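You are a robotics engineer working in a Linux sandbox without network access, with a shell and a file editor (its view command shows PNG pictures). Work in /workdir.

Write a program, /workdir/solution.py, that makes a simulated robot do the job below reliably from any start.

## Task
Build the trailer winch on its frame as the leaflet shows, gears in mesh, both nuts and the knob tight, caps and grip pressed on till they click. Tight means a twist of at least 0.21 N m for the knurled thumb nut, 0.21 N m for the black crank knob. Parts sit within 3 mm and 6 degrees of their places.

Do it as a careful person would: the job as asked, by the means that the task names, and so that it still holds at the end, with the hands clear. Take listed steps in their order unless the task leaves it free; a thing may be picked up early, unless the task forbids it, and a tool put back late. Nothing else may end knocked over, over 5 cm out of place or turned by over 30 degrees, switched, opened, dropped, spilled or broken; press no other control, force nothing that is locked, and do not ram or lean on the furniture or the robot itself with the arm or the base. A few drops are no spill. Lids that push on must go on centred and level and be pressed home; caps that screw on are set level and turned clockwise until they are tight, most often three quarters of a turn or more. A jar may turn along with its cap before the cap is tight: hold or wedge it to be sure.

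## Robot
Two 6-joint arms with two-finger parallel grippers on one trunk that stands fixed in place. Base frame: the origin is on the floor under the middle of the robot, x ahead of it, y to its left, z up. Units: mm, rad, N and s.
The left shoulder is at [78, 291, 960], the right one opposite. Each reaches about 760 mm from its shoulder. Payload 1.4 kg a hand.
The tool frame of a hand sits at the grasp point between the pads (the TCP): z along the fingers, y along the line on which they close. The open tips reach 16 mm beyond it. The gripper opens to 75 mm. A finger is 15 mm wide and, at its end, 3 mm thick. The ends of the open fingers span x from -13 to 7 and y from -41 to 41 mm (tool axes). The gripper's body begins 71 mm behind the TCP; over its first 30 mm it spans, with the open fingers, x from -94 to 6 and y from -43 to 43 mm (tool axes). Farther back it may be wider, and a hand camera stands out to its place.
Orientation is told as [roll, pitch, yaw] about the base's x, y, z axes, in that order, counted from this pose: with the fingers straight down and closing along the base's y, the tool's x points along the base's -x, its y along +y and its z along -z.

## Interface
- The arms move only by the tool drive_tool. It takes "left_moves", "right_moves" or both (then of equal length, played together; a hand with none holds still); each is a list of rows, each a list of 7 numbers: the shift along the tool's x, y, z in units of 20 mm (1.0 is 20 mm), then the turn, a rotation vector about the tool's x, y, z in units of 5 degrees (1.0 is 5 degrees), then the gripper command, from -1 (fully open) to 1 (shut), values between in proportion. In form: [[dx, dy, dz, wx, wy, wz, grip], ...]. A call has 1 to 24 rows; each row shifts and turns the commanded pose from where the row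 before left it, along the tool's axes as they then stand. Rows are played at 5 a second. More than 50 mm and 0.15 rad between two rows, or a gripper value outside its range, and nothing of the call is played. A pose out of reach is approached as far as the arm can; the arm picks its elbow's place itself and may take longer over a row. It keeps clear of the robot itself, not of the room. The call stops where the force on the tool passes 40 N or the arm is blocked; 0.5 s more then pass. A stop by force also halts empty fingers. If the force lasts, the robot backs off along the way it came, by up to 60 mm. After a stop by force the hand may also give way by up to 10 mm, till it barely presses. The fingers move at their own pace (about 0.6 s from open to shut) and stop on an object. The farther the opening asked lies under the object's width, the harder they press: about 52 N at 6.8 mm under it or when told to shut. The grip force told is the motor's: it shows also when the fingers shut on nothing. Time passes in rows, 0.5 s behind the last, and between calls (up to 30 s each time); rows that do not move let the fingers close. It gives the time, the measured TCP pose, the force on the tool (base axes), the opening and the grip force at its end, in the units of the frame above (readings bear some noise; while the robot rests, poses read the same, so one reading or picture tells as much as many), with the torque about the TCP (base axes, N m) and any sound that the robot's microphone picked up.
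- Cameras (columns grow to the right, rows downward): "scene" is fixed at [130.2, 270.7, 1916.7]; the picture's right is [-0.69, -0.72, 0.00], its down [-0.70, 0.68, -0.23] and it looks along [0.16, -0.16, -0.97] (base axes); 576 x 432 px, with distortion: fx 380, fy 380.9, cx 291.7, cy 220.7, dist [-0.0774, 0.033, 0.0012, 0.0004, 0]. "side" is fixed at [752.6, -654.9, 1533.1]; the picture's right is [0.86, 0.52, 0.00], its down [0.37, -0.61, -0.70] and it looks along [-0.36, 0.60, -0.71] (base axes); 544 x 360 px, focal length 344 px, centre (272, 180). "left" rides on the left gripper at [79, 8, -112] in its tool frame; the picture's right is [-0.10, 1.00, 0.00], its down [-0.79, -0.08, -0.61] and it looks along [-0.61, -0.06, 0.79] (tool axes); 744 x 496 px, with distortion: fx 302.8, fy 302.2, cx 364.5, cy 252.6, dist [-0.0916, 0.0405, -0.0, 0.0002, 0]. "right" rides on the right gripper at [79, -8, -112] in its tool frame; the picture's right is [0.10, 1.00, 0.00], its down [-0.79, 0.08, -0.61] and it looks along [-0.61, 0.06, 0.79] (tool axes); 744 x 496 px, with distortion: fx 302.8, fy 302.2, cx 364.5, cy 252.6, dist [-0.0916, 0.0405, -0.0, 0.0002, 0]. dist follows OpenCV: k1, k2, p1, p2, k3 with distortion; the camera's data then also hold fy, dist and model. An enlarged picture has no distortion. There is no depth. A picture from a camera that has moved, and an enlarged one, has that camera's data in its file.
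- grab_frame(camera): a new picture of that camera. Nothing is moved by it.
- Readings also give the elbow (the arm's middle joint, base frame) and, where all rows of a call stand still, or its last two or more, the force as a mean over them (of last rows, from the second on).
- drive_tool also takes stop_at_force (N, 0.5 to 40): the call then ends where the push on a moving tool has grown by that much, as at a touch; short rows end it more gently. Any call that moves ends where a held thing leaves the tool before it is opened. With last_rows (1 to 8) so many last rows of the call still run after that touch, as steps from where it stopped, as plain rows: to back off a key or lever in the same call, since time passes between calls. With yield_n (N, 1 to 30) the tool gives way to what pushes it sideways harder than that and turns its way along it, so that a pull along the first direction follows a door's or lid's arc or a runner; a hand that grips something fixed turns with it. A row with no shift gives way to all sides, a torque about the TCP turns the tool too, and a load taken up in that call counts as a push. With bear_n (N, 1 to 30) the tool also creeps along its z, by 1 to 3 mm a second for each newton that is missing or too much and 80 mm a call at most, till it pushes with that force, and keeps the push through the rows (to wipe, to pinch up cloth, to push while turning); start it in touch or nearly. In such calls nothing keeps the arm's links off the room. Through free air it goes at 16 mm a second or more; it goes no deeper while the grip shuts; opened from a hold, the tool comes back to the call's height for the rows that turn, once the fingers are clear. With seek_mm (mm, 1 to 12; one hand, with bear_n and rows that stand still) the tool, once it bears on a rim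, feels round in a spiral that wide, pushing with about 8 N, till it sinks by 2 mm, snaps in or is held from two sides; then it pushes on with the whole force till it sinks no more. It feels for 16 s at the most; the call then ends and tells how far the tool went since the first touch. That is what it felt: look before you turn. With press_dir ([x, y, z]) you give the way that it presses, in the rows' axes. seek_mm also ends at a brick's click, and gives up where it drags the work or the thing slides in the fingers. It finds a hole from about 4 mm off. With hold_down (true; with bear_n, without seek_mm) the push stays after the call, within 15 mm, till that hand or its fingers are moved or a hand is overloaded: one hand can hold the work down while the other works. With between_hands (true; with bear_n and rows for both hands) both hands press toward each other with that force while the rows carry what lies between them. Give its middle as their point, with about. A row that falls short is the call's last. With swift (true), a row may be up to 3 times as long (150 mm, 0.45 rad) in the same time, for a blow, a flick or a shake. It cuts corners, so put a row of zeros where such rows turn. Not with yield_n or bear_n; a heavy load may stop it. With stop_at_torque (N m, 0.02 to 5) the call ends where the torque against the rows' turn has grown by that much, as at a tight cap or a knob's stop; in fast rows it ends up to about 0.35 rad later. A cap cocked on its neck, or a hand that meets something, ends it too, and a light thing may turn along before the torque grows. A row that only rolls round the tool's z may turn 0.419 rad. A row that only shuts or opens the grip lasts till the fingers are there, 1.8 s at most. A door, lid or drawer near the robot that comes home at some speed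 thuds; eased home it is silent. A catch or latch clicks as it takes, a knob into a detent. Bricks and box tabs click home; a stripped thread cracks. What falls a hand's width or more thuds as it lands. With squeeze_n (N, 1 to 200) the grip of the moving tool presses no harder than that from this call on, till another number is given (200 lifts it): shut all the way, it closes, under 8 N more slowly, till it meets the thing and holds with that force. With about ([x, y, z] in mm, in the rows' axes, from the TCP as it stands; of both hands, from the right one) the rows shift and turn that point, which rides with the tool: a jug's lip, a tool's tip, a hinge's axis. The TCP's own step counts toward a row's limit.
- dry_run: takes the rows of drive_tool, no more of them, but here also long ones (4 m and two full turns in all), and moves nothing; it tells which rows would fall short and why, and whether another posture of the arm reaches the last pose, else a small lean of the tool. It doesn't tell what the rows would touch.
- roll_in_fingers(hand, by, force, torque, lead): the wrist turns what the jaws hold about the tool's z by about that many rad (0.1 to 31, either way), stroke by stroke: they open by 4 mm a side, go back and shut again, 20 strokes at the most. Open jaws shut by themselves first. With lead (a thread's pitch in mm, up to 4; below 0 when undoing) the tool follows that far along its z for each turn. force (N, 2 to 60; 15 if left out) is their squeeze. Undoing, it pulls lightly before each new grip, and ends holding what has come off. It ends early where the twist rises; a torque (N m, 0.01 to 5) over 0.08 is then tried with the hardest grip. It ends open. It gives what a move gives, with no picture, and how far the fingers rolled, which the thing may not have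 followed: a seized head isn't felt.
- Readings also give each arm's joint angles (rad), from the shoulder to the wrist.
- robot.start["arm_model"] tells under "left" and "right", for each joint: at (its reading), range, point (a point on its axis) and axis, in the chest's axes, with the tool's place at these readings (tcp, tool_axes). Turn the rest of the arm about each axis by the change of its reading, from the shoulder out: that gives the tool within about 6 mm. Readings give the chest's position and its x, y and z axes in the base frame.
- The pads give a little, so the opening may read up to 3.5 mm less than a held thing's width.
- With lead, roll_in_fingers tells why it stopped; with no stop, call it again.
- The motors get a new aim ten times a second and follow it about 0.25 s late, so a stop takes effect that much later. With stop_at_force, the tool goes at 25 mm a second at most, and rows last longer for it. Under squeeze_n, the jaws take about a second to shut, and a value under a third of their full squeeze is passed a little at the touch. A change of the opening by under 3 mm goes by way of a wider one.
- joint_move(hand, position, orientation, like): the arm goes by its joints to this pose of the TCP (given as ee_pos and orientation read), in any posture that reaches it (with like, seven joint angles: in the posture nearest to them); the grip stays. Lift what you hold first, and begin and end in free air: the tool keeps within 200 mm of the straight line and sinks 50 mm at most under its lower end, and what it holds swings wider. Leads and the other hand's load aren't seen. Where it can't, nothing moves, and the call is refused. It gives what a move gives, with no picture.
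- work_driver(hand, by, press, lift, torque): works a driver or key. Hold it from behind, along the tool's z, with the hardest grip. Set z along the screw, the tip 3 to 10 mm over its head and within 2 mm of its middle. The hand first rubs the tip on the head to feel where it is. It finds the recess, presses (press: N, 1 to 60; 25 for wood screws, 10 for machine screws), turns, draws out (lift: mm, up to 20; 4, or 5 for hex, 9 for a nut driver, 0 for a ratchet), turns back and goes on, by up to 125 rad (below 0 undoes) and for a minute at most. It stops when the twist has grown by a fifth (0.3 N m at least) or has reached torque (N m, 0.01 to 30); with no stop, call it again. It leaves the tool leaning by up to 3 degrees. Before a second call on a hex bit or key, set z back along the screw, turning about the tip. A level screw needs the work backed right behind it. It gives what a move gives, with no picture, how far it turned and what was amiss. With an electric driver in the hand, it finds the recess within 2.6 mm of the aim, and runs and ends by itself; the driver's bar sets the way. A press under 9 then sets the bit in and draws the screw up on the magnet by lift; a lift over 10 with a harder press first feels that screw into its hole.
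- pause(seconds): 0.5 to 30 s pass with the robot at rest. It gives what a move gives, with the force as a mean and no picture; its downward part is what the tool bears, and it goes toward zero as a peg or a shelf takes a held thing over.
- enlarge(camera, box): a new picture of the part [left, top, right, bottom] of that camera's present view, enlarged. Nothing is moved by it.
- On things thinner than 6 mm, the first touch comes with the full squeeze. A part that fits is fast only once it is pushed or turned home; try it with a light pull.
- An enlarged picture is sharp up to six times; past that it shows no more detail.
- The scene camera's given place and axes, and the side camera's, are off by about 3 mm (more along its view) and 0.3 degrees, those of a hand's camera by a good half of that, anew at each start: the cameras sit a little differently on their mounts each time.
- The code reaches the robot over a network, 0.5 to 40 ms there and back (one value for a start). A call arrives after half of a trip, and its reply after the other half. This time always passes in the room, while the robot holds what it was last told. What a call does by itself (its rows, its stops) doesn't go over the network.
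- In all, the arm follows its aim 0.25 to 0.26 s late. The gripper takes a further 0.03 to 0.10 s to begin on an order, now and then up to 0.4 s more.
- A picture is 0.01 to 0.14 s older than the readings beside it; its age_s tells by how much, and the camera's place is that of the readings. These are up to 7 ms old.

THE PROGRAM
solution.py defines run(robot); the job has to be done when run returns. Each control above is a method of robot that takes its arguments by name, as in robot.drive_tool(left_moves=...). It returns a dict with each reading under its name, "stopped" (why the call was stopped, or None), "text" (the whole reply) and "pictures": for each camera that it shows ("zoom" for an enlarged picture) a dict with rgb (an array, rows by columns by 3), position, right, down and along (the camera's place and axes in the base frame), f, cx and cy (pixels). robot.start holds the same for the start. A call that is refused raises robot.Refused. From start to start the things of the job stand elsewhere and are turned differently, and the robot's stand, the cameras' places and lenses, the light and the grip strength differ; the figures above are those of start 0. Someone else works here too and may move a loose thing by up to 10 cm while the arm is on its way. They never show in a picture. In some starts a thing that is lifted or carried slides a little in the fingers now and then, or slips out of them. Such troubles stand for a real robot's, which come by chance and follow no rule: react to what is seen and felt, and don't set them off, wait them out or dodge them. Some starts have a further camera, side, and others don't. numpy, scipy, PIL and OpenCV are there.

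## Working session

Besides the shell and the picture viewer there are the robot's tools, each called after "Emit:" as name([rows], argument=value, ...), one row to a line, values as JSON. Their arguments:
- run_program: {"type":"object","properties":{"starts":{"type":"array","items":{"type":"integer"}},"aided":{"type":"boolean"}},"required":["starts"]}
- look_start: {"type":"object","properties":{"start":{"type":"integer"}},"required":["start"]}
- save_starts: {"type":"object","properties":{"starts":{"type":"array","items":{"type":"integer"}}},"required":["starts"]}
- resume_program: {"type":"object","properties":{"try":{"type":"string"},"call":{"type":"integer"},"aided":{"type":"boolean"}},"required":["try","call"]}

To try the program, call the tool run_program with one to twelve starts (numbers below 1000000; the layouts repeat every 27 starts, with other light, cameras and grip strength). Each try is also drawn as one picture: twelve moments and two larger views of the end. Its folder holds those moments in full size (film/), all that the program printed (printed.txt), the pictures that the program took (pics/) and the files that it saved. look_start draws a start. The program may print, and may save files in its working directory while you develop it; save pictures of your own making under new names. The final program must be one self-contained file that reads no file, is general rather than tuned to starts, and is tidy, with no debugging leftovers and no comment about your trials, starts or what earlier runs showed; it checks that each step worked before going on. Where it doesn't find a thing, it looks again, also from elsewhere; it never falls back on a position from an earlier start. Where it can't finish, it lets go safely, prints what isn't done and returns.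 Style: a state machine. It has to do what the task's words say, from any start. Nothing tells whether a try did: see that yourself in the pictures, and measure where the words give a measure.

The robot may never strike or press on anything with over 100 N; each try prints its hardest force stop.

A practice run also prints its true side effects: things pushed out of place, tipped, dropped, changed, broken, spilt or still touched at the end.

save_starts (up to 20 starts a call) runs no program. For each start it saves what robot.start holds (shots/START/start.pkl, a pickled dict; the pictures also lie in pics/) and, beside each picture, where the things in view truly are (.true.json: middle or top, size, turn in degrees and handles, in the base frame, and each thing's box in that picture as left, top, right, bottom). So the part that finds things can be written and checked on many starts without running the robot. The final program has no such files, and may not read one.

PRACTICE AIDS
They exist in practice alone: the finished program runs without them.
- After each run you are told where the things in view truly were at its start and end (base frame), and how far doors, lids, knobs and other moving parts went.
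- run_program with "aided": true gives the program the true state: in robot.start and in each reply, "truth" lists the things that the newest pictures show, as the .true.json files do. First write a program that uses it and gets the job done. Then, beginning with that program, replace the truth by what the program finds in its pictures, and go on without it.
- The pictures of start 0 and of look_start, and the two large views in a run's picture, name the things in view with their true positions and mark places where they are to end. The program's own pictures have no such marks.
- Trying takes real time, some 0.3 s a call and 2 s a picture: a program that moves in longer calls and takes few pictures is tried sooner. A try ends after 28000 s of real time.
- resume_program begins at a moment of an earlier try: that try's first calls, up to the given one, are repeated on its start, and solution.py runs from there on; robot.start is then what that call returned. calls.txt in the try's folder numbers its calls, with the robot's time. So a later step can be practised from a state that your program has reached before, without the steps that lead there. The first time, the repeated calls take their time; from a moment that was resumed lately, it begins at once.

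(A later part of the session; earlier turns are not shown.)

Emit:
run_program(starts=[5,7,8,17,19,20,21,22,23,24,26], aided=true)

```text
start 5: the program ran to its end; ended at 2188 s after 1195 calls; force stops 0; side effects: none; picture: runs/028_start5/film.png
truly, at the start (base frame, mm): nylon thrust washer middle [346.0, 351.0, 760.0], turned -116.0 degrees; nylon thrust washer middle [322.0, 300.0, 760.0], turned -116.0 degrees; geared strap drum middle [583.0, 273.0, 765.0], turned 116.0 degrees; drum cheek middle [553.0, 554.0, 746.0], turned -3.0 degrees; pinion shaft middle [523.0, -36.0, 809.0], turned -98.0 degrees; ratchet ring middle [497.0, 673.0, 745.0], turned 131.0 degrees; red pawl middle [516.0, -172.0, 745.0], turned -81.0 degrees; spacer tube middle [604.0, 162.0, 775.0], turned 114.0 degrees; spacer tube middle [722.0, -247.0, 775.0], turned 19.0 degrees; upper side plate middle [438.0, 469.0, 756.0], turned -98.0 degrees; bronze bush middle [526.0, 425.0, 746.0], turned -4.0 degrees; winch crank middle [411.0, -102.0, 765.0], turned -36.0 degrees; knurled thumb nut middle [361.0, 199.0, 747.0], turned -54.0 degrees; knurled thumb nut middle [401.0, -219.0, 747.0], turned -163.0 degrees; black crank knob middle [604.0, -258.0, 748.0], turned 91.0 degrees; yellow pawl cap middle [643.0, -136.0, 746.0], turned 85.0 degrees
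truly, at the end (base frame, mm): nylon thrust washer middle [470.0, 190.0, 831.0], turned -173.0 degrees; nylon thrust washer middle [470.0, 190.0, 765.0], turned -144.0 degrees; geared strap drum middle [470.0, 190.0, 792.0], turned 125.0 degrees; drum cheek middle [470.0, 190.0, 824.0], turned -44.0 degrees; pinion shaft middle [470.0, 127.0, 813.0], turned -159.0 degrees; ratchet ring middle [470.0, 127.0, 780.0], turned 24.0 degrees; red pawl middle [450.0, 101.0, 780.0], turned -88.0 degrees; spacer tube middle [470.0, 265.0, 799.0], turned 153.0 degrees; spacer tube middle [470.0, 55.0, 799.0], turned 63.0 degrees; upper side plate middle [470.0, 160.0, 836.0], turned -90.0 degrees; bronze bush middle [470.0, 127.0, 841.0], turned -23.0 degrees; winch crank middle [468.0, 68.0, 882.0], turned -93.0 degrees; knurled thumb nut middle [470.0, 265.0, 845.0], turned -17.0 degrees; knurled thumb nut middle [470.0, 55.0, 845.0], turned 85.0 degrees; black crank knob middle [470.0, 126.0, 876.0], turned 21.0 degrees; yellow pawl cap middle [450.0, 88.0, 791.0], turned 115.0 degrees
The winch is built.

start 7: the program ran to its end; ended at 2189 s after 1214 calls; force stops 0; side effects: none; picture: runs/028_start7/film.png
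truly, at the start (base frame, mm): nylon thrust washer middle [340.0, 508.0, 760.0], turned -87.0 degrees; nylon thrust washer middle [343.0, 452.0, 760.0], turned -87.0 degrees; geared strap drum middle [591.0, 279.0, 765.0], turned -86.0 degrees; drum cheek middle [590.0, 435.0, 746.0], turned 180.0 degrees; pinion shaft middle [624.0, 53.0, 809.0], turned -117.0 degrees; ratchet ring middle [456.0, 711.0, 745.0], turned -151.0 degrees; red pawl middle [688.0, -136.0, 745.0], turned -95.0 degrees; spacer tube middle [280.0, 54.0, 775.0], turned -64.0 degrees; spacer tube middle [480.0, -94.0, 775.0], turned -161.0 degrees; upper side plate middle [440.0, 523.0, 756.0], turned -89.0 degrees; bronze bush middle [561.0, 572.0, 746.0], turned -165.0 degrees; winch crank middle [339.0, 190.0, 765.0], turned 120.0 degrees; knurled thumb nut middle [388.0, 35.0, 747.0], turned -57.0 degrees; knurled thumb nut middle [362.0, -67.0, 747.0], turned 109.0 degrees; black crank knob middle [304.0, -57.0, 748.0], turned -137.0 degrees; yellow pawl cap middle [331.0, -220.0, 746.0], turned -43.0 degrees
truly, at the end (base frame, mm): nylon thrust washer middle [470.0, 239.0, 831.0], turned -146.0 degrees; nylon thrust washer middle [470.0, 240.0, 765.0], turned -176.0 degrees; geared strap drum middle [470.0, 240.0, 792.0], turned -59.0 degrees; drum cheek middle [470.0, 240.0, 824.0], turned 150.0 degrees; pinion shaft middle [470.0, 177.0, 813.0], turned -38.0 degrees; ratchet ring middle [470.0, 177.0, 780.0], turned 79.0 degrees; red pawl middle [450.0, 151.0, 780.0], turned -88.0 degrees; spacer tube middle [470.0, 105.0, 799.0], turned -33.0 degrees; spacer tube middle [470.0, 315.0, 799.0], turned -117.0 degrees; upper side plate middle [470.0, 209.0, 836.0], turned -90.0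 degrees; bronze bush middle [470.0, 176.0, 841.0], turned 158.0 degrees; winch crank middle [467.0, 118.0, 882.0], turned -92.0 degrees; knurled thumb nut middle [470.0, 315.0, 845.0], turned -69.0 degrees; knurled thumb nut middle [470.0, 105.0, 845.0], turned 85.0 degrees; black crank knob middle [469.0, 175.0, 876.0], turned 148.0 degrees; blue axle cap middle [470.0, 240.0, 845.0], turned -113.0 degrees
The winch is built.

start 8: the program ran to its end; ended at 2131 s after 1161 calls; force stops 0; side effects: none; picture: runs/028_start8/film.png
truly, at the start (base frame, mm): nylon thrust washer middle [337.0, 396.0, 760.0], turned -110.0 degrees; nylon thrust washer middle [318.0, 343.0, 760.0], turned -110.0 degrees; geared strap drum middle [563.0, 404.0, 765.0], turned 114.0 degrees; drum cheek middle [680.0, 554.0, 746.0], turned -59.0 degrees; pinion shaft middle [430.0, -81.0, 809.0], turned -104.0 degrees; ratchet ring middle [329.0, 655.0, 745.0], turned -20.0 degrees; red pawl middle [558.0, 17.0, 745.0], turned -81.0 degrees; spacer tube middle [470.0, -176.0, 775.0], turned 97.0 degrees; spacer tube middle [370.0, 48.0, 775.0], turned -105.0 degrees; upper side plate middle [424.0, 470.0, 756.0], turned -83.0 degrees; bronze bush middle [326.0, 499.0, 746.0], turned -93.0 degrees; winch crank middle [627.0, 33.0, 765.0], turned -85.0 degrees; knurled thumb nut middle [608.0, 209.0, 747.0], turned -91.0 degrees; knurled thumb nut middle [335.0, 153.0, 747.0], turned 49.0 degrees; black crank knob middle [395.0, -280.0, 748.0], turned -78.0 degrees; yellow pawl cap middle [588.0, -286.0, 746.0], turned 11.0 degrees
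truly, at the end (base frame, mm): nylon thrust washer middle [470.0, 190.0, 831.0], turned -139.0 degrees; nylon thrust washer middle [470.0, 190.0, 765.0], turned -141.0 degrees; geared strap drum middle [470.0, 190.0, 792.0], turned 94.0 degrees; drum cheek middle [470.0, 190.0, 824.0], turned -103.0 degrees; pinion shaft middle [470.0, 127.0, 813.0], turned -36.0 degrees; ratchet ring middle [470.0, 127.0, 780.0], turned -157.0 degrees; red pawl middle [449.0, 101.0, 780.0], turned -86.0 degrees; spacer tube middle [470.0, 55.0, 799.0], turned 128.0 degrees; spacer tube middle [470.0, 265.0, 799.0], turned -75.0 degrees; upper side plate middle [470.0, 160.0, 836.0], turned -90.0 degrees; bronze bush middle [470.0, 127.0, 841.0], turned -135.0 degrees; winch crank middle [467.0, 69.0, 882.0], turned -92.0 degrees; knurled thumb nut middle [470.0, 265.0, 845.0], turned -85.0 degrees; knurled thumb nut middle [470.0, 55.0, 845.0], turned -64.0 degrees; black crank knob middle [470.0, 126.0, 876.0], turned -88.0 degrees; yellow pawl cap middle [450.0, 88.0, 791.0], turned 58.0 degrees
The winch is built.

start 17: the program ran to its end; ended at 2206 s after 1172 calls; force stops 0; side effects: none; picture: runs/028_start17/film.png
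truly, at the start (base frame, mm): nylon thrust washer middle [284.0, 277.0, 760.0], turned -75.0 degrees; nylon thrust washer middle [299.0, 223.0, 760.0], turned -75.0 degrees; geared strap drum middle [647.0, 316.0, 765.0], turned -8.0 degrees; drum cheek middle [357.0, 498.0, 746.0], turned -95.0 degrees; pinion shaft middle [551.0, -132.0, 809.0], turned -111.0 degrees; ratchet ring middle [519.0, 480.0, 745.0], turned -77.0 degrees; red pawl middle [455.0, -483.0, 745.0], turned 0.0 degrees; spacer tube middle [284.0, -126.0, 775.0], turned -151.0 degrees; spacer tube middle [269.0, -387.0, 775.0], turned 106.0 degrees; upper side plate middle [380.0, 310.0, 756.0], turned -92.0 degrees; bronze bush middle [594.0, 141.0, 746.0], turned -45.0 degrees; winch crank middle [612.0, -416.0, 765.0], turned -63.0 degrees; knurled thumb nut middle [339.0, -403.0, 747.0], turned -79.0 degrees; knurled thumb nut middle [373.0, -175.0, 747.0], turned -6.0 degrees; black crank knob middle [386.0, -281.0, 748.0], turned 45.0 degrees; yellow pawl cap middle [432.0, -379.0, 746.0], turned 141.0 degrees
truly, at the end (base frame, mm): nylon thrust washer middle [420.0, 40.0, 831.0], turned -29.0 degrees; nylon thrust washer middle [420.0, 40.0, 765.0], turned -163.0 degrees; geared strap drum middle [420.0, 40.0, 792.0], turned -23.0 degrees; drum cheek middle [420.0, 40.0, 824.0], turned -155.0 degrees; pinion shaft middle [420.0, -23.0, 813.0], turned -39.0 degrees; ratchet ring middle [420.0, -23.0, 780.0], turned -159.0 degrees; red pawl middle [399.0, -49.0, 780.0], turned -88.0 degrees; spacer tube middle [420.0, 115.0, 799.0], turned -121.0 degrees; spacer tube middle [420.0, -95.0, 799.0], turned 149.0 degrees; upper side plate middle [420.0, 10.0, 836.0], turned -90.0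 degrees; bronze bush middle [420.0, -24.0, 841.0], turned -67.0 degrees; winch crank middle [418.0, -82.0, 882.0], turned -93.0 degrees; knurled thumb nut middle [420.0, -95.0, 845.0], turned -70.0 degrees; knurled thumb nut middle [420.0, 115.0, 845.0], turned -31.0 degrees; black crank knob middle [420.0, -25.0, 876.0], turned -68.0 degrees; yellow pawl cap middle [400.0, -62.0, 791.0], turned 97.0 degrees
The winch is built.

start 19: the program ran to its end; ended at 2316 s after 1246 calls; force stops 0; side effects: winch knob on the floor; picture: runs/028_start19/film.png
truly, at the start (base frame, mm): nylon thrust washer middle [334.0, 388.0, 760.0], turned -103.0 degrees; nylon thrust washer middle [322.0, 333.0, 760.0], turned -103.0 degrees; geared strap drum middle [584.0, 197.0, 765.0], turned 19.0 degrees; drum cheek middle [616.0, 376.0, 746.0], turned -5.0 degrees; pinion shaft middle [489.0, -30.0, 809.0], turned -96.0 degrees; ratchet ring middle [292.0, 83.0, 745.0], turned 157.0 degrees; red pawl middle [572.0, -60.0, 745.0], turned -178.0 degrees; spacer tube middle [497.0, -274.0, 775.0], turned -81.0 degrees; spacer tube middle [595.0, -212.0, 775.0], turned 50.0 degrees; upper side plate middle [463.0, 496.0, 756.0], turned -89.0 degrees; bronze bush middle [731.0, 493.0, 746.0], turned 174.0 degrees; winch crank middle [374.0, -82.0, 765.0], turned -24.0 degrees; knurled thumb nut middle [594.0, -274.0, 747.0], turned -8.0 degrees; knurled thumb nut middle [715.0, -103.0, 747.0], turned 33.0 degrees; black crank knob middle [352.0, 130.0, 748.0], turned 180.0 degrees; yellow pawl cap middle [569.0, 98.0, 746.0], turned 140.0 degrees
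truly, at the end (base frame, mm): nylon thrust washer middle [470.0, 190.0, 831.0], turned -135.0 degrees; nylon thrust washer middle [470.0, 190.0, 765.0], turned -162.0 degrees; geared strap drum middle [470.0, 190.0, 792.0], turned 65.0 degrees; drum cheek middle [470.0, 190.0, 824.0], turned -25.0 degrees; pinion shaft middle [470.0, 127.0, 813.0], turned -99.0 degrees; ratchet ring middle [470.0, 127.0, 780.0], turned 137.0 degrees; red pawl middle [449.0, 101.0, 780.0], turned -87.0 degrees; spacer tube middle [470.0, 265.0, 799.0], turned 33.0 degrees; upper side plate middle [470.0, 160.0, 836.0], turned -90.0 degrees; bronze bush middle [470.0, 127.0, 840.0], turned 120.0 degrees; winch crank middle [362.0, 63.0, 750.0], turned -54.0 degrees; knurled thumb nut middle [470.0, 55.0, 845.0], turned 3.0 degrees; knurled thumb nut middle [470.0, 265.0, 845.0], turned 84.0 degrees; black crank knob middle [933.0, -75.0, 8.0], turned -55.0 degrees; blue axle cap middle [470.0, 190.0, 845.0], turned 98.0 degrees; crank grip middle [541.0, -192.0, 774.0], turned 135.0 degrees
Stopped: the crank is not in sight. Not done: crank, knob, grip

start 20: the program ran to its end; ended at 2844 s after 1581 calls; force stops 0; side effects: none; picture: runs/028_start20/film.png
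truly, at the start (base frame, mm): nylon thrust washer middle [347.0, 301.0, 760.0], turned -92.0 degrees; nylon thrust washer middle [345.0, 246.0, 760.0], turned -92.0 degrees; geared strap drum middle [563.0, 277.0, 765.0], turned -106.0 degrees; drum cheek middle [543.0, 437.0, 746.0], turned 131.0 degrees; pinion shaft middle [602.0, -114.0, 809.0], turned -101.0 degrees; ratchet ring middle [328.0, 459.0, 745.0], turned -5.0 degrees; red pawl middle [592.0, -328.0, 745.0], turned 10.0 degrees; spacer tube middle [555.0, -215.0, 775.0], turned 126.0 degrees; spacer tube middle [639.0, -176.0, 775.0], turned -27.0 degrees; upper side plate middle [435.0, 365.0, 756.0], turned -90.0 degrees; bronze bush middle [434.0, 520.0, 746.0], turned -174.0 degrees; winch crank middle [385.0, -178.0, 765.0], turned 55.0 degrees; knurled thumb nut middle [322.0, -292.0, 747.0], turned -88.0 degrees; knurled thumb nut middle [591.0, 12.0, 747.0], turned -97.0 degrees; black crank knob middle [348.0, 33.0, 748.0], turned 132.0 degrees; yellow pawl cap middle [317.0, -350.0, 746.0], turned -158.0 degrees
truly, at the end (base frame, mm): nylon thrust washer middle [470.0, 90.0, 831.0], turned -151.0 degrees; nylon thrust washer middle [470.0, 90.0, 765.0], turned -164.0 degrees; geared strap drum middle [470.0, 90.0, 792.0], turned -123.0 degrees; drum cheek middle [470.0, 90.0, 824.0], turned 89.0 degrees; pinion shaft middle [470.0, 27.0, 813.0], turned -35.0 degrees; ratchet ring middle [470.0, 27.0, 780.0], turned -95.0 degrees; red pawl middle [449.0, 1.0, 780.0], turned -86.0 degrees; spacer tube middle [470.0, -45.0, 799.0], turned 142.0 degrees; spacer tube middle [470.0, 165.0, 799.0], turned 23.0 degrees; upper side plate middle [470.0, 60.0, 836.0], turned -90.0 degrees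; bronze bush middle [470.0, 27.0, 841.0], turned 129.0 degrees; winch crank middle [471.0, -32.0, 882.0], turned -89.0 degrees; knurled thumb nut middle [470.0, -45.0, 848.0], turned 54.0 degrees; knurled thumb nut middle [470.0, 165.0, 845.0], turned -149.0 degrees; black crank knob middle [470.0, 26.0, 876.0], turned 77.0 degrees; yellow pawl cap middle [450.0, -12.0, 791.0], turned 157.0 degrees
skipped nut something is in the hand's way
The winch is built.

start 21: the program ran to its end; ended at 2305 s after 1253 calls; force stops 0; side effects: none; picture: runs/028_start21/film.png
truly, at the start (base frame, mm): nylon thrust washer middle [356.0, 344.0, 760.0], turned -99.0 degrees; nylon thrust washer middle [347.0, 289.0, 760.0], turned -99.0 degrees; geared strap drum middle [334.0, 134.0, 765.0], turned 26.0 degrees; drum cheek middle [484.0, 516.0, 746.0], turned 133.0 degrees; pinion shaft middle [493.0, -139.0, 809.0], turned -92.0 degrees; ratchet ring middle [525.0, 240.0, 745.0], turned -61.0 degrees; red pawl middle [549.0, -285.0, 745.0], turned 52.0 degrees; spacer tube middle [372.0, -52.0, 775.0], turned 174.0 degrees; spacer tube middle [557.0, -363.0, 775.0], turned 67.0 degrees; upper side plate middle [437.0, 363.0, 756.0], turned -89.0 degrees; bronze bush middle [615.0, 433.0, 746.0], turned -11.0 degrees; winch crank middle [622.0, -232.0, 765.0], turned 85.0 degrees; knurled thumb nut middle [399.0, -122.0, 747.0], turned 20.0 degrees; knurled thumb nut middle [609.0, -19.0, 747.0], turned -44.0 degrees; black crank knob middle [545.0, -218.0, 748.0], turned 82.0 degrees; yellow pawl cap middle [443.0, -393.0, 746.0], turned -85.0 degrees
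truly, at the end (base frame, mm): nylon thrust washer middle [470.0, 90.0, 831.0], turned -127.0 degrees; nylon thrust washer middle [470.0, 90.0, 765.0], turned -159.0 degrees; geared strap drum middle [470.0, 90.0, 792.0], turned -25.0 degrees; drum cheek middle [470.0, 90.0, 824.0], turned 77.0 degrees; pinion shaft middle [470.0, 27.0, 813.0], turned -100.0 degrees; ratchet ring middle [470.0, 27.0, 780.0], turned -104.0 degrees; red pawl middle [449.0, 1.0, 780.0], turned -88.0 degrees; spacer tube middle [470.0, 165.0, 799.0], turned -156.0 degrees; spacer tube middle [470.0, -45.0, 799.0], turned 97.0 degrees; upper side plate middle [469.0, 60.0, 836.0], turned -90.0 degrees; bronze bush middle [469.0, 27.0, 841.0], turned -68.0 degrees; winch crank middle [465.0, -31.0, 882.0], turned -94.0 degrees; knurled thumb nut middle [470.0, -45.0, 845.0], turned -77.0 degrees; knurled thumb nut middle [470.0, 165.0, 845.0], turned -84.0 degrees; black crank knob middle [469.0, 26.0, 876.0], turned 24.0 degrees; yellow pawl cap middle [450.0, -12.0, 791.0], turned -114.0 degrees
The winch is built.

start 22: the program ran to its end; ended at 729 s after 441 calls; force stops 0; side effects: none; picture: runs/028_start22/film.png
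truly, at the start (base frame, mm): nylon thrust washer middle [302.0, 389.0, 760.0], turned -102.0 degrees; nylon thrust washer middle [291.0, 334.0, 760.0], turned -102.0 degrees; geared strap drum middle [540.0, 306.0, 765.0], turned -98.0 degrees; drum cheek middle [420.0, 621.0, 746.0], turned 116.0 degrees; pinion shaft middle [434.0, -99.0, 809.0], turned -68.0 degrees; ratchet ring middle [301.0, 246.0, 745.0], turned 96.0 degrees; red pawl middle [422.0, -386.0, 745.0], turned 132.0 degrees; spacer tube middle [418.0, -166.0, 775.0], turned 128.0 degrees; spacer tube middle [285.0, -91.0, 775.0], turned -73.0 degrees; upper side plate middle [410.0, 414.0, 756.0], turned -95.0 degrees; bronze bush middle [268.0, 483.0, 746.0], turned -14.0 degrees; winch crank middle [274.0, 54.0, 765.0], turned 87.0 degrees; knurled thumb nut middle [287.0, -213.0, 747.0], turned 12.0 degrees; knurled thumb nut middle [402.0, -262.0, 747.0], turned -48.0 degrees; black crank knob middle [597.0, -201.0, 748.0], turned 55.0 degrees; yellow pawl cap middle [317.0, -47.0, 746.0], turned 158.0 degrees
truly, at the end (base frame, mm): nylon thrust washer middle [302.0, 389.0, 760.0], turned -102.0 degrees; nylon thrust washer middle [420.0, 140.0, 765.0], turned 168.0 degrees; geared strap drum middle [599.0, 159.0, 765.0], turned -78.0 degrees; drum cheek middle [420.0, 621.0, 746.0], turned 116.0 degrees; pinion shaft middle [434.0, -99.0, 809.0], turned -68.0 degrees; ratchet ring middle [301.0, 246.0, 745.0], turned 96.0 degrees; red pawl middle [422.0, -386.0, 745.0], turned 132.0 degrees; spacer tube middle [418.0, -166.0, 775.0], turned 128.0 degrees; spacer tube middle [285.0, -91.0, 775.0], turned -73.0 degrees; upper side plate middle [410.0, 414.0, 756.0], turned -95.0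 degrees; bronze bush middle [268.0, 483.0, 746.0], turned -14.0 degrees; winch crank middle [274.0, 54.0, 765.0], turned 87.0 degrees; knurled thumb nut middle [287.0, -213.0, 747.0], turned 12.0 degrees; knurled thumb nut middle [402.0, -262.0, 747.0], turned -48.0 degrees; black crank knob middle [597.0, -201.0, 748.0], turned 55.0 degrees; yellow pawl cap middle [317.0, -47.0, 746.0], turned 158.0 degrees
Stopped: the drum is nowhere to be seen. Not done: drum, cheek, washer, shaft, ring, pawl, yellow cap, tube, tube, plate, bush, nut, nut, blue cap, crank, knob, grip

start 23: the program ran to its end; ended at 2821 s after 1559 calls; force stops 0; side effects: none; picture: runs/028_start23/film.png
truly, at the start (base frame, mm): nylon thrust washer middle [406.0, 337.0, 760.0], turned -87.0 degrees; nylon thrust washer middle [409.0, 281.0, 760.0], turned -87.0 degrees; geared strap drum middle [403.0, 151.0, 765.0], turned -92.0 degrees; drum cheek middle [480.0, 576.0, 746.0], turned 77.0 degrees; pinion shaft middle [522.0, -145.0, 809.0], turned -108.0 degrees; ratchet ring middle [626.0, 90.0, 745.0], turned -62.0 degrees; red pawl middle [705.0, -236.0, 745.0], turned -132.0 degrees; spacer tube middle [710.0, -305.0, 775.0], turned 76.0 degrees; spacer tube middle [691.0, 142.0, 775.0], turned -47.0 degrees; upper side plate middle [525.0, 367.0, 756.0], turned -62.0 degrees; bronze bush middle [690.0, 400.0, 746.0], turned -80.0 degrees; winch crank middle [661.0, -107.0, 765.0], turned -58.0 degrees; knurled thumb nut middle [358.0, 15.0, 747.0], turned 78.0 degrees; knurled thumb nut middle [364.0, -98.0, 747.0], turned -180.0 degrees; black crank knob middle [418.0, 61.0, 748.0], turned 169.0 degrees; yellow pawl cap middle [412.0, -107.0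, 746.0], turned 116.0 degrees
truly, at the end (base frame, mm): nylon thrust washer middle [520.0, 90.0, 831.0], turned -117.0 degrees; nylon thrust washer middle [520.0, 90.0, 765.0], turned -72.0 degrees; geared strap drum middle [520.0, 90.0, 792.0], turned -83.0 degrees; drum cheek middle [520.0, 90.0, 824.0], turned 26.0 degrees; pinion shaft middle [520.0, 27.0, 813.0], turned -158.0 degrees; ratchet ring middle [520.0, 27.0, 780.0], turned -38.0 degrees; red pawl middle [501.0, 1.0, 780.0], turned -93.0 degrees; spacer tube middle [520.0, -45.0, 799.0], turned 114.0 degrees; spacer tube middle [520.0, 165.0, 799.0], turned -31.0 degrees; upper side plate middle [520.0, 60.0, 836.0], turned -90.0 degrees; bronze bush middle [520.0, 26.0, 841.0], turned -113.0 degrees; winch crank middle [515.0, -32.0, 882.0], turned -94.0 degrees; knurled thumb nut middle [520.0, 165.0, 846.0], turned -102.0 degrees; knurled thumb nut middle [520.0, -45.0, 845.0], turned 157.0 degrees; black crank knob middle [519.0, 25.0, 876.0], turned 148.0 degrees; yellow pawl cap middle [500.0, -12.0, 791.0], turned -86.0 degrees
skipped nut something is in the hand's way
The winch is built.

start 24: the program ran to its end; ended at 2303 s after 1241 calls; force stops 0; side effects: none; picture: runs/028_start24/film.png
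truly, at the start (base frame, mm): nylon thrust washer middle [384.0, 416.0, 760.0], turned -79.0 degrees; nylon thrust washer middle [395.0, 361.0, 760.0], turned -79.0 degrees; geared strap drum middle [619.0, 350.0, 765.0], turned -108.0 degrees; drum cheek middle [666.0, 556.0, 746.0], turned -23.0 degrees; pinion shaft middle [652.0, 9.0, 809.0], turned -79.0 degrees; ratchet ring middle [472.0, 658.0, 745.0], turned 59.0 degrees; red pawl middle [496.0, -351.0, 745.0], turned -88.0 degrees; spacer tube middle [515.0, -228.0, 775.0], turned -57.0 degrees; spacer tube middle [386.0, 126.0, 775.0], turned -100.0 degrees; upper side plate middle [484.0, 482.0, 756.0], turned -80.0 degrees; bronze bush middle [351.0, 574.0, 746.0], turned 83.0 degrees; winch crank middle [467.0, -128.0, 765.0], turned 54.0 degrees; knurled thumb nut middle [407.0, 39.0, 747.0], turned 83.0 degrees; knurled thumb nut middle [475.0, -286.0, 747.0], turned -147.0 degrees; black crank knob middle [363.0, -267.0, 748.0], turned 87.0 degrees; yellow pawl cap middle [602.0, -249.0, 746.0], turned -48.0 degrees
truly, at the end (base frame, mm): nylon thrust washer middle [520.0, 190.0, 831.0], turned -122.0 degrees; nylon thrust washer middle [520.0, 190.0, 765.0], turned -153.0 degrees; geared strap drum middle [520.0, 190.0, 792.0], turned -121.0 degrees; drum cheek middle [520.0, 190.0, 824.0], turned -79.0 degrees; pinion shaft middle [520.0, 125.0, 813.0], turned -40.0 degrees; ratchet ring middle [520.0, 126.0, 780.0], turned -42.0 degrees; red pawl middle [500.0, 101.0, 780.0], turned -88.0 degrees; spacer tube middle [520.0, 55.0, 799.0], turned -26.0 degrees; spacer tube middle [520.0, 265.0, 799.0], turned -70.0 degrees; upper side plate middle [519.0, 160.0, 836.0], turned -90.0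 degrees; bronze bush middle [519.0, 124.0, 844.0], turned -73.0 degrees; winch crank middle [518.0, 65.0, 880.0], turned -91.0 degrees; knurled thumb nut middle [520.0, 265.0, 845.0], turned 90.0 degrees; knurled thumb nut middle [520.0, 55.0, 845.0], turned -159.0 degrees; black crank knob middle [519.0, 122.0, 876.0], turned 63.0 degrees; yellow pawl cap middle [500.0, 88.0, 791.0], turned -18.0 degrees
The winch is built.

start 26: the program ran to its end; ended at 1139 s after 749 calls; force stops 0; side effects: none; picture: runs/028_start26/film.png
truly, at the start (base frame, mm): nylon thrust washer middle [365.0, 480.0, 760.0], turned -82.0 degrees; nylon thrust washer middle [372.0, 425.0, 760.0], turned -82.0 degrees; geared strap drum middle [614.0, 441.0, 765.0], turned 52.0 degrees; drum cheek middle [534.0, 701.0, 746.0], turned -126.0 degrees; pinion shaft middle [690.0, 92.0, 809.0], turned -110.0 degrees; ratchet ring middle [383.0, 724.0, 745.0], turned 38.0 degrees; red pawl middle [686.0, -113.0, 745.0], turned -83.0 degrees; spacer tube middle [401.0, -283.0, 775.0], turned -63.0 degrees; spacer tube middle [586.0, -197.0, 775.0], turned -142.0 degrees; upper side plate middle [481.0, 520.0, 756.0], turned -93.0 degrees; bronze bush middle [374.0, 601.0, 746.0], turned -25.0 degrees; winch crank middle [495.0, -116.0, 765.0], turned 80.0 degrees; knurled thumb nut middle [430.0, -5.0, 747.0], turned -171.0 degrees; knurled thumb nut middle [377.0, 248.0, 747.0], turned 7.0 degrees; black crank knob middle [414.0, 185.0, 748.0], turned 172.0 degrees; yellow pawl cap middle [659.0, -12.0, 746.0], turned -63.0 degrees
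truly, at the end (base frame, mm): nylon thrust washer middle [520.0, 240.0, 831.0], turned -142.0 degrees; nylon thrust washer middle [520.0, 240.0, 765.0], turned 128.0 degrees; geared strap drum middle [520.0, 240.0, 792.0], turned 31.0 degrees; drum cheek middle [520.0, 240.0, 824.0], turned -163.0 degrees; pinion shaft middle [520.0, 177.0, 813.0], turned -37.0 degrees; ratchet ring middle [520.0, 177.0, 780.0], turned -101.0 degrees; red pawl middle [500.0, 151.0, 780.0], turned -88.0 degrees; spacer tube middle [401.0, -283.0, 775.0], turned -63.0 degrees; spacer tube middle [586.0, -197.0, 775.0], turned -142.0 degrees; upper side plate middle [481.0, 520.0, 756.0], turned -93.0 degrees; bronze bush middle [374.0, 601.0, 746.0], turned -25.0 degrees; winch crank middle [495.0, -116.0, 765.0], turned 80.0 degrees; knurled thumb nut middle [430.0, -5.0, 747.0], turned -171.0 degrees; knurled thumb nut middle [377.0, 248.0, 747.0], turned 7.0 degrees; black crank knob middle [414.0, 185.0, 748.0], turned 172.0 degrees; yellow pawl cap middle [598.0, -43.0, 746.0], turned -73.0 degrees
Stopped: stopped in row 3 (right hand): the arm was blocked; the commanded pose is now the measured one. Not done: yellow cap, tube, tube, plate, bush, nut, nut, blue cap, crank, knob, grip
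```

```bash
cd /workdir; grep -E "MISHAP|SKIPPED" runs/028_*/notes.txt | sed 's/runs.028_start//; s/.notes.txt//' | cut -c1-230; cat dev/w.sh
```

```text
19:[109 180] MISHAP Lost('the cheek is not in sight') 
19:[938 1677] MISHAP Lost('the crank is not in sight') 
19:[994 1768] MISHAP Lost('the crank has slipped out') 
19:[1002 1774] MISHAP Lost('the crank is not in its place') 
19:[1036 1855] MISHAP Lost('the crank is not in sight') 
19:[1071 1932] MISHAP Lost('the crank is not in sight') 
19:[1103 2005] MISHAP Lost('the crank is not in sight') 
19:[1135 2078] MISHAP Lost('the crank is not in sight') 
19:[1170 2154] MISHAP Lost('the crank is not in sight') 
19:[1206 2230] MISHAP Lost('the crank is not in sight') 
19:[1241 2305] MISHAP Lost('the crank is not in sight') 
20:[760 1308] MISHAP Stopped("something is in the hand's way") 
20:[780 1344] MISHAP Stopped("something is in the hand's way") 
20:[800 1380] MISHAP Stopped("something is in the hand's way") 
20:[820 1416] MISHAP Stopped("something is in the hand's way") 
20:[840 1452] MISHAP Stopped("something is in the hand's way") 
20:[860 1488] MISHAP Stopped("something is in the hand's way") 
20:[917 1627] MISHAP Stopped("something is in the hand's way") 
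20:[937 1664] MISHAP Stopped("something is in the hand's way") 
20:[957 1700] MISHAP Stopped("something is in the hand's way") 
20:[977 1737] MISHAP Stopped("something is in the hand's way") 
20:[977 1737] SKIPPED nut
20:[1042 1844] MISHAP Stopped("something is in the hand's way") 
20:[1071 1900] MISHAP Stopped("something is in the hand's way") 
20:[1126 2003] MISHAP Stopped("something is in the hand's way") 
20:[1152 2054] MISHAP Stopped("something is in the hand's way") 
21:[91 154] MISHAP Lost('the drum has slipped out') 
21:[865 1571] MISHAP Stopped('stopped in row 2 (right hand): the held thing left the tool; the commanded pose is now the measured one') 
22:[91 165] MISHAP Lost('the drum has slipped out') 
22:[133 233] MISHAP Lost('the drum is nowhere to be seen') 
22:[171 292] MISHAP Lost('the drum is nowhere to be seen') 
22:[209 352] MISHAP Lost('the drum is nowhere to be seen') 
22:[247 412] MISHAP Lost('the drum is nowhere to be seen') 
22:[285 471] MISHAP Lost('the drum is nowhere to be seen') 
22:[323 530] MISHAP Lost('the drum is nowhere to be seen') 
22:[362 591] MISHAP Lost('the drum is nowhere to be seen') 
22:[400 655] MISHAP Lost('the drum is nowhere to be seen') 
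22:[438 719] MISHAP Lost('the drum is nowhere to be seen') 
23:[411 634] MISHAP Lost('the yellow cap is not in sight') 
23:[692 1092] MISHAP Stopped("something is in the hand's way") 
23:[772 1268] MISHAP Lost('the fingers missed the nut') 
23:[792 1304] MISHAP Stopped("something is in the hand's way") 
23:[824 1376] MISHAP Stopped("something is in the hand's way") 
23:[844 1413] MISHAP Lost('the fingers missed the nut') 
23:[864 1450] MISHAP Stopped("something is in the hand's way") 
23:[884 1486] MISHAP Stopped("something is in the hand's way") 
23:[906 1532] MISHAP Lost('the fingers missed the nut') 
23:[926 1569] MISHAP Stopped("something is in the hand's way") 
23:[946 1605] MISHAP Stopped("something is in the hand's way") 
23:[946 1605] SKIPPED nut
23:[1179 2080] MISHAP Stopped('stopped in row 3 (right hand): the arm was blocked; the commanded pose is now the measured one') 
23:[1212 2133] MISHAP Stopped('stopped in row 3 (right hand): the arm was blocked; the commanded pose is now the measured one') 
24:[473 734] MISHAP Lost('the bush has slipped out') 
24:[921 1637] MISHAP Stopped('stopped in row 4 (right hand): the arm was blocked; the commanded pose is now the measured one') 
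26:[349 529] MISHAP Stopped('stopped in row 4 (right hand): the arm was blocked; the commanded pose is now the measured one') 
26:[378 571] MISHAP Stopped('stopped in row 4 (right hand): the arm was blocked; the commanded pose is now the measured one') 
26:[447 684] MISHAP Stopped('stopped in row 3 (right hand): the arm was blocked; the commanded pose is now the measured one') 
26:[479 734] MISHAP Stopped('stopped in row 3 (right hand): the arm was blocked; the commanded pose is now the measured one') 
26:[535 816] MISHAP Stopped('stopped in row 3 (right hand): the arm was blocked; the commanded pose is now the measured one') 
26:[564 859] MISHAP Stopped('stopped in row 3 (right hand): the arm was blocked; the commanded pose is now the measured one') 
26:[616 934] MISHAP Stopped('stopped in row 3 (right hand): the arm was blocked; the commanded pose is now the measured one') 
26:[647 980] MISHAP Stopped('stopped in row 3 (right hand): the arm was blocked; the commanded pose is now the measured one') 
26:[700 1060] MISHAP Stopped('stopped in row 3 (right hand): the arm was blocked; the commanded pose is now the measured one') 
26:[730 1105] MISHAP Stopped('stopped in row 3 (right hand): the arm was blocked; the commanded pose is now the measured one') 
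#!/bin/bash
# w.sh DIR from to [width] [exclude-regex]
awk -v a=$2 -v b=$3 '{n=substr($1,2)+0; if(n>=a&&n<=b) print}' /workdir/runs/$1/notes.txt | grep -vE "${5:-settle|  sink}" | sed -E 's/ +/ /g; s/\[ /[/g' | cut -c1-${4:-150}
```

```bash
cd /workdir; cat src/g_arm.py
```

```text
from f_tracker import *

# -------------------------------------------------------------------- arms
# The six joints: swing, shoulder, elbow, wrist pitch, wrist yaw, roll.

SIDES = {"left": 1, "right": -1}
LINKS = np.array([264.0, 252.24, 74.0])
ELBOW_KINK = 0.24017
WRIST_TO_TCP = np.array([44.0, 0.0, 166.3])
JOINT_AXES = np.array([(0, 0, 1), (0, 1, 0), (0, 1, 0), (0, 1, 0), (-1, 0, 0), (0, 0, 1)], float)
JOINT_LOW = np.array([-2.0, -0.9, 0.5, -1.49, -1.49, -2.015])
JOINT_HIGH = np.array([2.0, 2.015, 2.7, 1.49, 1.49, 2.015])
EASY_ELBOW = 0.66
# Each link's mass in kg, and where it lies from the link's joint.
MASSES = ((1.2, (0, 0, 132)), (1.0, (0, 0, 126)), (0.45, (0, 0, 37)), (0.4, (0, 0, 20)),
          (0.6, (0, 0, 80)))
STIFFNESS = np.array([80, 80, 80, 10, 10, 10]) * 1e3    # N mm to a rad
FRICTION = np.array([7, 16, 13, 12, 12, 8]) * 1e-3       # as dead bands
FULL_OPENING = 75.0
NO_FORCE = (0.0, (0, 0, 0))    # an upward force that the tool exerts, and the point where it does
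# An arm's errors: joint offsets, bending under weight, shift and lean of its foot, link lengths,
# and what is left at the tool in the present posture.
OFFSETS, BENDING, FOOT, LENGTHS, REST = np.split(np.arange(24), [6, 10, 15, 18])
REST_DOUBT = spread(0.4, 0.4, 0.4, 0.002, 0.002, 0.002)
ARM_DOUBT = block_diag(spread(0.6, 0.8, 1.0, 3.5, 2.8, 3.0) * DEG ** 2,
                       spread(0.3, 2, 3, 6) * 1e-6, spread(20, 12, 7, 0.014, 0.014),
                       spread(1, 1, 1), REST_DOUBT)


def chain(q, links=LINKS):
    """The poses of the six joints and of the tool, from the arm's foot."""
    frames = [pose(axes=rz(q[0]))]
    for shift, axes in (((20, 0, 0), ry(q[1])), ((0, 0, links[0]), ry(q[2] - ELBOW_KINK)),
                        ((0, 0, links[1]), ry(q[3] + ELBOW_KINK)), ((0, 0, links[2]), rx(-q[4])),
                        (0, rz(q[5])), (WRIST_TO_TCP, None)):
        frames.append(frames[-1] @ pose(shift, axes))
    return np.array(frames)


def joints_for(tool, links=LINKS):
    """The joint angles for a tool pose from the foot; the elbow is overbent if out of reach."""
    wrist = apply(tool, -WRIST_TO_TCP)
    swing = bearing(wrist)
    axes = rz(-swing) @ tool[:3, :3]
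    pitch, yaw = np.arctan2(axes[0, 2], axes[2, 2]) % (2 * np.pi), np.arcsin(axes[1, 2].clip(-1, 1))
    roll = bearing((rx(yaw) @ ry(-pitch) @ axes)[:, 0])
    out = np.hypot(*wrist[:2]) - 20 - links[2] * np.sin(pitch)
    up = wrist[2] - links[2] * np.cos(pitch)
    cosine = (out ** 2 + up ** 2 - links[0] ** 2 - links[1] ** 2) / (2 * links[0] * links[1])
    bend = np.arccos(np.clip(cosine, -1, 1))
    shoulder = np.arctan2(out, up) - np.arctan2(np.sin(bend), links[0] / links[1] + np.cos(bend))
    elbow = bend + ELBOW_KINK
    return np.array([swing, shoulder, elbow, pitch - shoulder - elbow, yaw, roll])


def jacobian(frames, point):
    axes = np.einsum("nij,nj->ni", frames[:6, :3, :3], JOINT_AXES)
    return np.hstack([np.cross(axes, point - frames[:6, :3, 3]), axes]).T


def weight_torques(frames):
    """What the arm's own weight puts on each joint, in N m."""
    axes = np.einsum("nij,nj->ni", frames[:6, :3, :3], JOINT_AXES)
    torques = np.zeros(6)
    for link, (mass, centre) in enumerate(MASSES, 1):
        lever = apply(frames[link], centre) - frames[:6, :3, 3]
        moment = lever[:, 0] * axes[:, 1] - lever[:, 1] * axes[:, 0]
        torques[:link + 1] += 9.81e-3 * mass * moment[:link + 1]
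    return torques


def leeway(q):
    """How far the joints are from their limits."""
    return min((q - JOINT_LOW).min(), (JOINT_HIGH - q).min())


def tool_axes(heading, tilt):
    """Fingers that close level and lean from straight down toward the heading."""
    return rz(heading) @ ry(-tilt) @ FINGERS_DOWN


class Stopped(Exception):
    """The arm has run into something."""


class Lost(Exception):
    """A part is not where it was believed to be."""


class Arm:
    def __init__(self, robot, hand, tracker):
        self.robot, self.hand, self.tracker = robot, hand, tracker
        self.side = SIDES[hand]
        self.foot = pose((60, 300 * self.side, 960))
        self.carrier = self.held = self.partner = None
        self.errors = np.zeros(len(ARM_DOUBT))
        self.errors[[1, *BENDING]] = -0.01, 0.0011, 0.0, 0.008, 0.01
        self.sag = np.zeros(6)
        self.load = self.push = NO_FORCE
        self.opening, self.squeeze = FULL_OPENING, 200
        self.q, self.clicks, self.held_width = None, 0, 0.0
        self.moving = self.adrift = False
        self.read(robot.start)
        self.command, self.aim = self.reading, self.q
        self.eye = Thing("camera", np.eye(4), self)
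        self.lens = View(robot.start["pictures"][hand])
        self.mount = inv(self.reading) @ self.lens.camera
        tracker.enter(self, ARM_DOUBT)
        tracker.enter(self.eye, spread(1.7, 1.7, 1.7, 0.003, 0.003, 0.003))
        tracker.measure(tracker.slopes(self, None, pose(self.at))[:3],
                        self.reading[:3, 3] - self.at, spread(10, 10, 8))

    # -- where it is

    def read(self, reply):
        self.width = reply[f"{self.hand}_grip_width"]
        self.force = np.array(reply[f"{self.hand}_contact_force"])
        self.torque = np.array(reply[f"{self.hand}_torque"])
        roll, pitch, yaw = reply[f"{self.hand}_orientation"]
        self.observe(pose(reply[f"{self.hand}_ee_pos"], rz(yaw) @ ry(pitch) @ rx(roll) @ FINGERS_DOWN))

    def observe(self, reading):
        self.reading = reading
        q = joints_for(inv(self.foot) @ reading)
        if self.q is not None:
            kept = np.exp(-norm(q - self.q) / 0.5)
            outward = np.r_[unit(apply(inv(reading), self.foot[:3, 3])), 0, 0, 0]
            stretch = outward * 7 * np.exp(-5 * (min(q[2], self.elbow(self.frames(q)[-1])) - ELBOW_KINK) ** 2)
            self.errors[REST] *= kept
            self.tracker.fade(self.tracker.slots[self][REST], kept,
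                              (1 - kept ** 2) * (REST_DOUBT + np.outer(stretch, stretch)))
        self.q, self._slopes = q, None
        self.correct(0)

    def correct(self, step):
        self.errors = self.errors + step
        self.pose = self.frames(self.q)[-1]
        self.at = self.pose[:3, 3]

    def gripper(self, tool=None, width=None):
        tool = self.pose if tool is None else tool
        half = (self.width if width is None else width) / 2
        return [Thing("finger", tool @ pose((0, half, 0))), Thing("thumb", tool @ pose((0, -half, 0))),
                Thing("palm", tool)]

    def slopes(self):
        if self._slopes is None:
            probes = np.sqrt(ARM_DOUBT) * 1e-3
            self._slopes = np.stack([
                step_of(self.frames(self.q, self.errors + d)[-1] @ inv(self.pose)) / d.max()
                for d in probes], 1)
        return self._slopes

    def true_foot(self, errors):
        return self.foot @ nudge(np.r_[errors[FOOT], 0])

    @staticmethod
    def joint_errors(q, errors):
        return errors[OFFSETS] + np.r_[0, errors[BENDING], 0] * weight_torques(chain(q))

    def frames(self, q, errors=None):
        """Where the joints and the tool truly are when the joints read so."""
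        errors = self.errors if errors is None else errors
        frames = self.true_foot(errors) @ chain(q + self.joint_errors(q, errors),
                                                LINKS + errors[LENGTHS])
        frames[-1] = frames[-1] @ nudge(errors[REST])
        return frames

    def elbow(self, tool):
        """How far the elbow is truly bent with the tool there. A stretched arm reads badly."""
        return joints_for(shifted(tool, -self.foot[:3, 3]))[2]

    def solve(self, tool, least_elbow=JOINT_LOW[2]):
        """What the joints read with the tool truly there; None if it is out of reach."""
        q = joints_for(inv(self.true_foot(self.errors)) @ tool @ inv(nudge(self.errors[REST])),
                       LINKS + self.errors[LENGTHS])
        if leeway(q) < -0.15 or min(q[2], self.elbow(tool)) < least_elbow:
            return None
        q = q - self.joint_errors(q - self.errors[OFFSETS], self.errors)
        return q if leeway(q) > 0.01 else None

    def solve_near(self, tool, least_elbow=JOINT_LOW[2]):
        """The joints for that pose, drawn in toward the foot as far as is needed to reach it."""
        inward = unit((self.foot[:3, 3] - tool[:3, 3]) * (1, 1, 0))
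        for distance in np.arange(0, 20) ** 2:
            q = self.solve(shifted(tool, inward * distance), least_elbow)
            if q is not None:
                return q
        return None

    def reach(self, tool, least_elbow=JOINT_LOW[2]):
        q = self.solve_near(tool, least_elbow)
        if q is None:
            raise Stopped("out of reach")
        return q

    # -- how it moves

    def command_for(self, q):
        """The pose to command, so that the soft joints rest at these angles under their load."""
        frames = chain(q)
        give = sum(jacobian(frames, apply(frames[-1], point))[2] * force / STIFFNESS
                   for force, point in (self.load, self.push))
        return self.foot @ chain(np.clip(q - self.sag + give, JOINT_LOW, JOINT_HIGH))[-1]

    @contextlib.contextmanager
    def bearing(self, force, point):
        """Moves made meanwhile press that point of the tool down with this force."""
        self.push = -force, point
        try:
            yield
        finally:
            self.push = NO_FORCE

    def row(self, step=np.zeros(6)):
        return np.r_[step / np.repeat([20, 5 * DEG], 3), 1 - 2 * self.opening / FULL_OPENING].tolist()

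    def rows_through(self, poses):
        return [self.row(step_of(inv(a) @ b)) for a, b in itertools.pairwise([self.command, *poses])]

    def commands(self, path):
        """A pose for each of these joint angles, and more between them where the step is long."""
        poses = [self.command]
        for before, q in itertools.pairwise([self.q, *path]):
            start, goal = poses[-1], self.command_for(q)
            step = step_of(inv(start) @ goal)
            bending = abs(q[2] - before[2]) / max(0.05, 0.25 * (min(q[2], before[2]) - ELBOW_KINK))
            count = int(max(norm(step[:3]) / 49, norm(step[3:]) / 0.148, bending)) + 1
            poses += [between(start, goal, (k + 1) / count) for k in range(count)]
        return poses[1:]

    def allows(self, path):
        """Whether the robot itself finds that way free."""
        few = path[::-(len(path) // 24 + 1)][::-1]
        try:
            reply = self.robot.dry_run(**{f"{self.hand}_moves": self.rows_through(map(self.command_for, few))})
        except self.robot.Refused:
            return False
        return "short" not in reply["text"]

    def take_in(self, reply):
        """Notes what a call tells of both arms, and raises what has gone wrong."""
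        stop = reply["stopped"] or "out of reach" * ("out of reach" in reply["text"])
        self.adrift |= bool(stop)
        for arm in (self, self.partner):
            arm.read(reply)
            arm.clicks += "heard" in reply["text"] and "snap" in reply["text"].split("heard")[1]
            if reply["stopped"] or stop and arm is self:
                arm.command, arm.aim = arm.reading, arm.q
        for arm in (self, self.partner):
            if arm.held and arm.width < arm.held_width - 5:
                raise Lost(f"the {arm.unload(None).kind} has slipped out")
        if stop:
            raise Stopped(stop)

    def drive(self, rows, **options):
        reply = self.robot.drive_tool(**{f"{self.hand}_moves": rows}, squeeze_n=self.squeeze, **options)
        self.moving = True
        for row in rows:
            self.command = self.command @ nudge(row[:6] * np.repeat([20, 5 * DEG], 3))
        self.take_in(reply)

    def unload(self, carrier):
        """Notes that what the hand held now rests on that carrier."""
        thing, self.held, self.load = self.held, None, NO_FORCE
        self.tracker.hand_over(thing, carrier)
        return thing

    def anchor(self):
        """After a stop, makes the commanded pose exactly known again; in free air only."""
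        if self.adrift:
            angles = Rotation.from_matrix(self.reading[:3, :3] @ FINGERS_DOWN).as_euler("xyz")
            command, self.adrift = self.reading, False
            with contextlib.suppress(self.robot.Refused):
                self.take_in(self.robot.joint_move(hand=self.hand, position=command[:3, 3].tolist(),
                                                   orientation=angles.tolist()))
                self.command, self.aim = command, self.q

    def play(self, path, **options):
        """Commands these joint angles."""
        rows = self.rows_through(self.commands(path))
        for first in range(0, len(rows), 24):
            self.drive(rows[first:first + 24], **options)
        self.aim = path[-1]

    def rest(self):
        """Waits until the arm stands still."""
        for _ in range(4 * self.moving):
            before = self.reading
            self.take_in(self.robot.pause(seconds=0.5))
            if distance_between(before, self.reading, 150) < 1.5:
                break
        self.moving = False

    def follow(self, path, **options):
        """Goes through these joint angles, each moving joint led by its dead band."""
        led, stuck, sense = [], self.q, np.zeros(6)
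        for q in path:
            moving = np.abs(q - stuck) > 1.5e-3
            sense, stuck = np.where(moving, np.sign(q - stuck), sense), np.where(moving, q, stuck)
            led.append(q + 0.8 * FRICTION * sense)
        self.play([*led, led[-1]], **options)
        self.aim = self.q

    def line(self, goal, stride):
        """The joint angles along the tool's straight way to that pose."""
        step = step_of(inv(self.pose) @ goal)
        count = int(max(norm(step[:3]) / stride, norm(step[3:]) / 0.1)) + 1
        path = [self.solve_near(between(self.pose, goal, (k + 1) / count)) for k in range(count)]
        return [q for q in path if q is not None] or [self.q]

    def slide(self, goal, stride=12.0):
        self.follow(self.line(goal, stride))

    def shiver(self, q, rows=10):
        """A dying shiver, after which friction leaves the joints nearly where they are told."""
        swing = FRICTION * (1, 1, -1, 1, 1, 1)
        self.play([q + swing * (-1) ** (k + 1) * size
                   for k, size in enumerate(np.linspace(1.7, 0.7, rows))] + [q])

    def settle(self, goal, point=(0, 0, 0), above=0.0, within=0.7):
        """Comes to rest in free air where sinking by `above` would bring the point to its goal."""
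        self.anchor()
        q, place = self.reach(goal), apply(goal, point)
        way = jacobian(self.frames(q), place)[:3, 1]
        q[1] += above / way[2]
        for attempt in range(9):
            off = apply(self.pose, point) - place
            miss = norm(off - way * off[2] / way[2] if above else off)
            note("  settle", np.round((self.q - q) * 1e3, 1), "miss %.1f dz %.1f" % (miss, off[2] - above), np.round(self.sag * 1e3))
            turn = norm(rotvec(inv(goal) @ self.pose))
            if max(miss, 0.3 * abs(off[2] - above), 40 * turn) < within * max(1, 0.35 * attempt):
                return
            if miss > 12 and attempt > 1:
                break
            self.shiver(q)
            self.sag = np.clip(0.95 * self.sag + 0.4 * np.clip(self.q - q, -0.015, 0.015), -0.025, 0.025)
        if miss > 2 + within:
            self.sag = np.zeros(6)
            raise Stopped("something is in the hand's way")

    def sink(self, depth, slack=1.0):
        """Lowers the tool by the shoulder alone, which keeps what settle has gained."""
        shoulder, level = np.eye(6)[1], self.at[2] - depth
        q = self.q - shoulder * depth / jacobian(self.frames(self.q), self.at)[2, 1]
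        for lead in (0.8, 1.05, 1.3):
            self.play([q + shoulder * FRICTION * lead] * 2)
            note("  sink", round(depth, 1), "left %.1f" % (self.at[2] - level))
            if self.at[2] < level + slack:
                break
        self.aim = self.q

    def grip(self, opening, squeeze=200):
        rows = self.rows_through(self.commands([self.aim]))[-23:]
        self.opening, self.squeeze = np.clip(opening, 0, FULL_OPENING), squeeze
        self.drive(rows + [self.row()])
```

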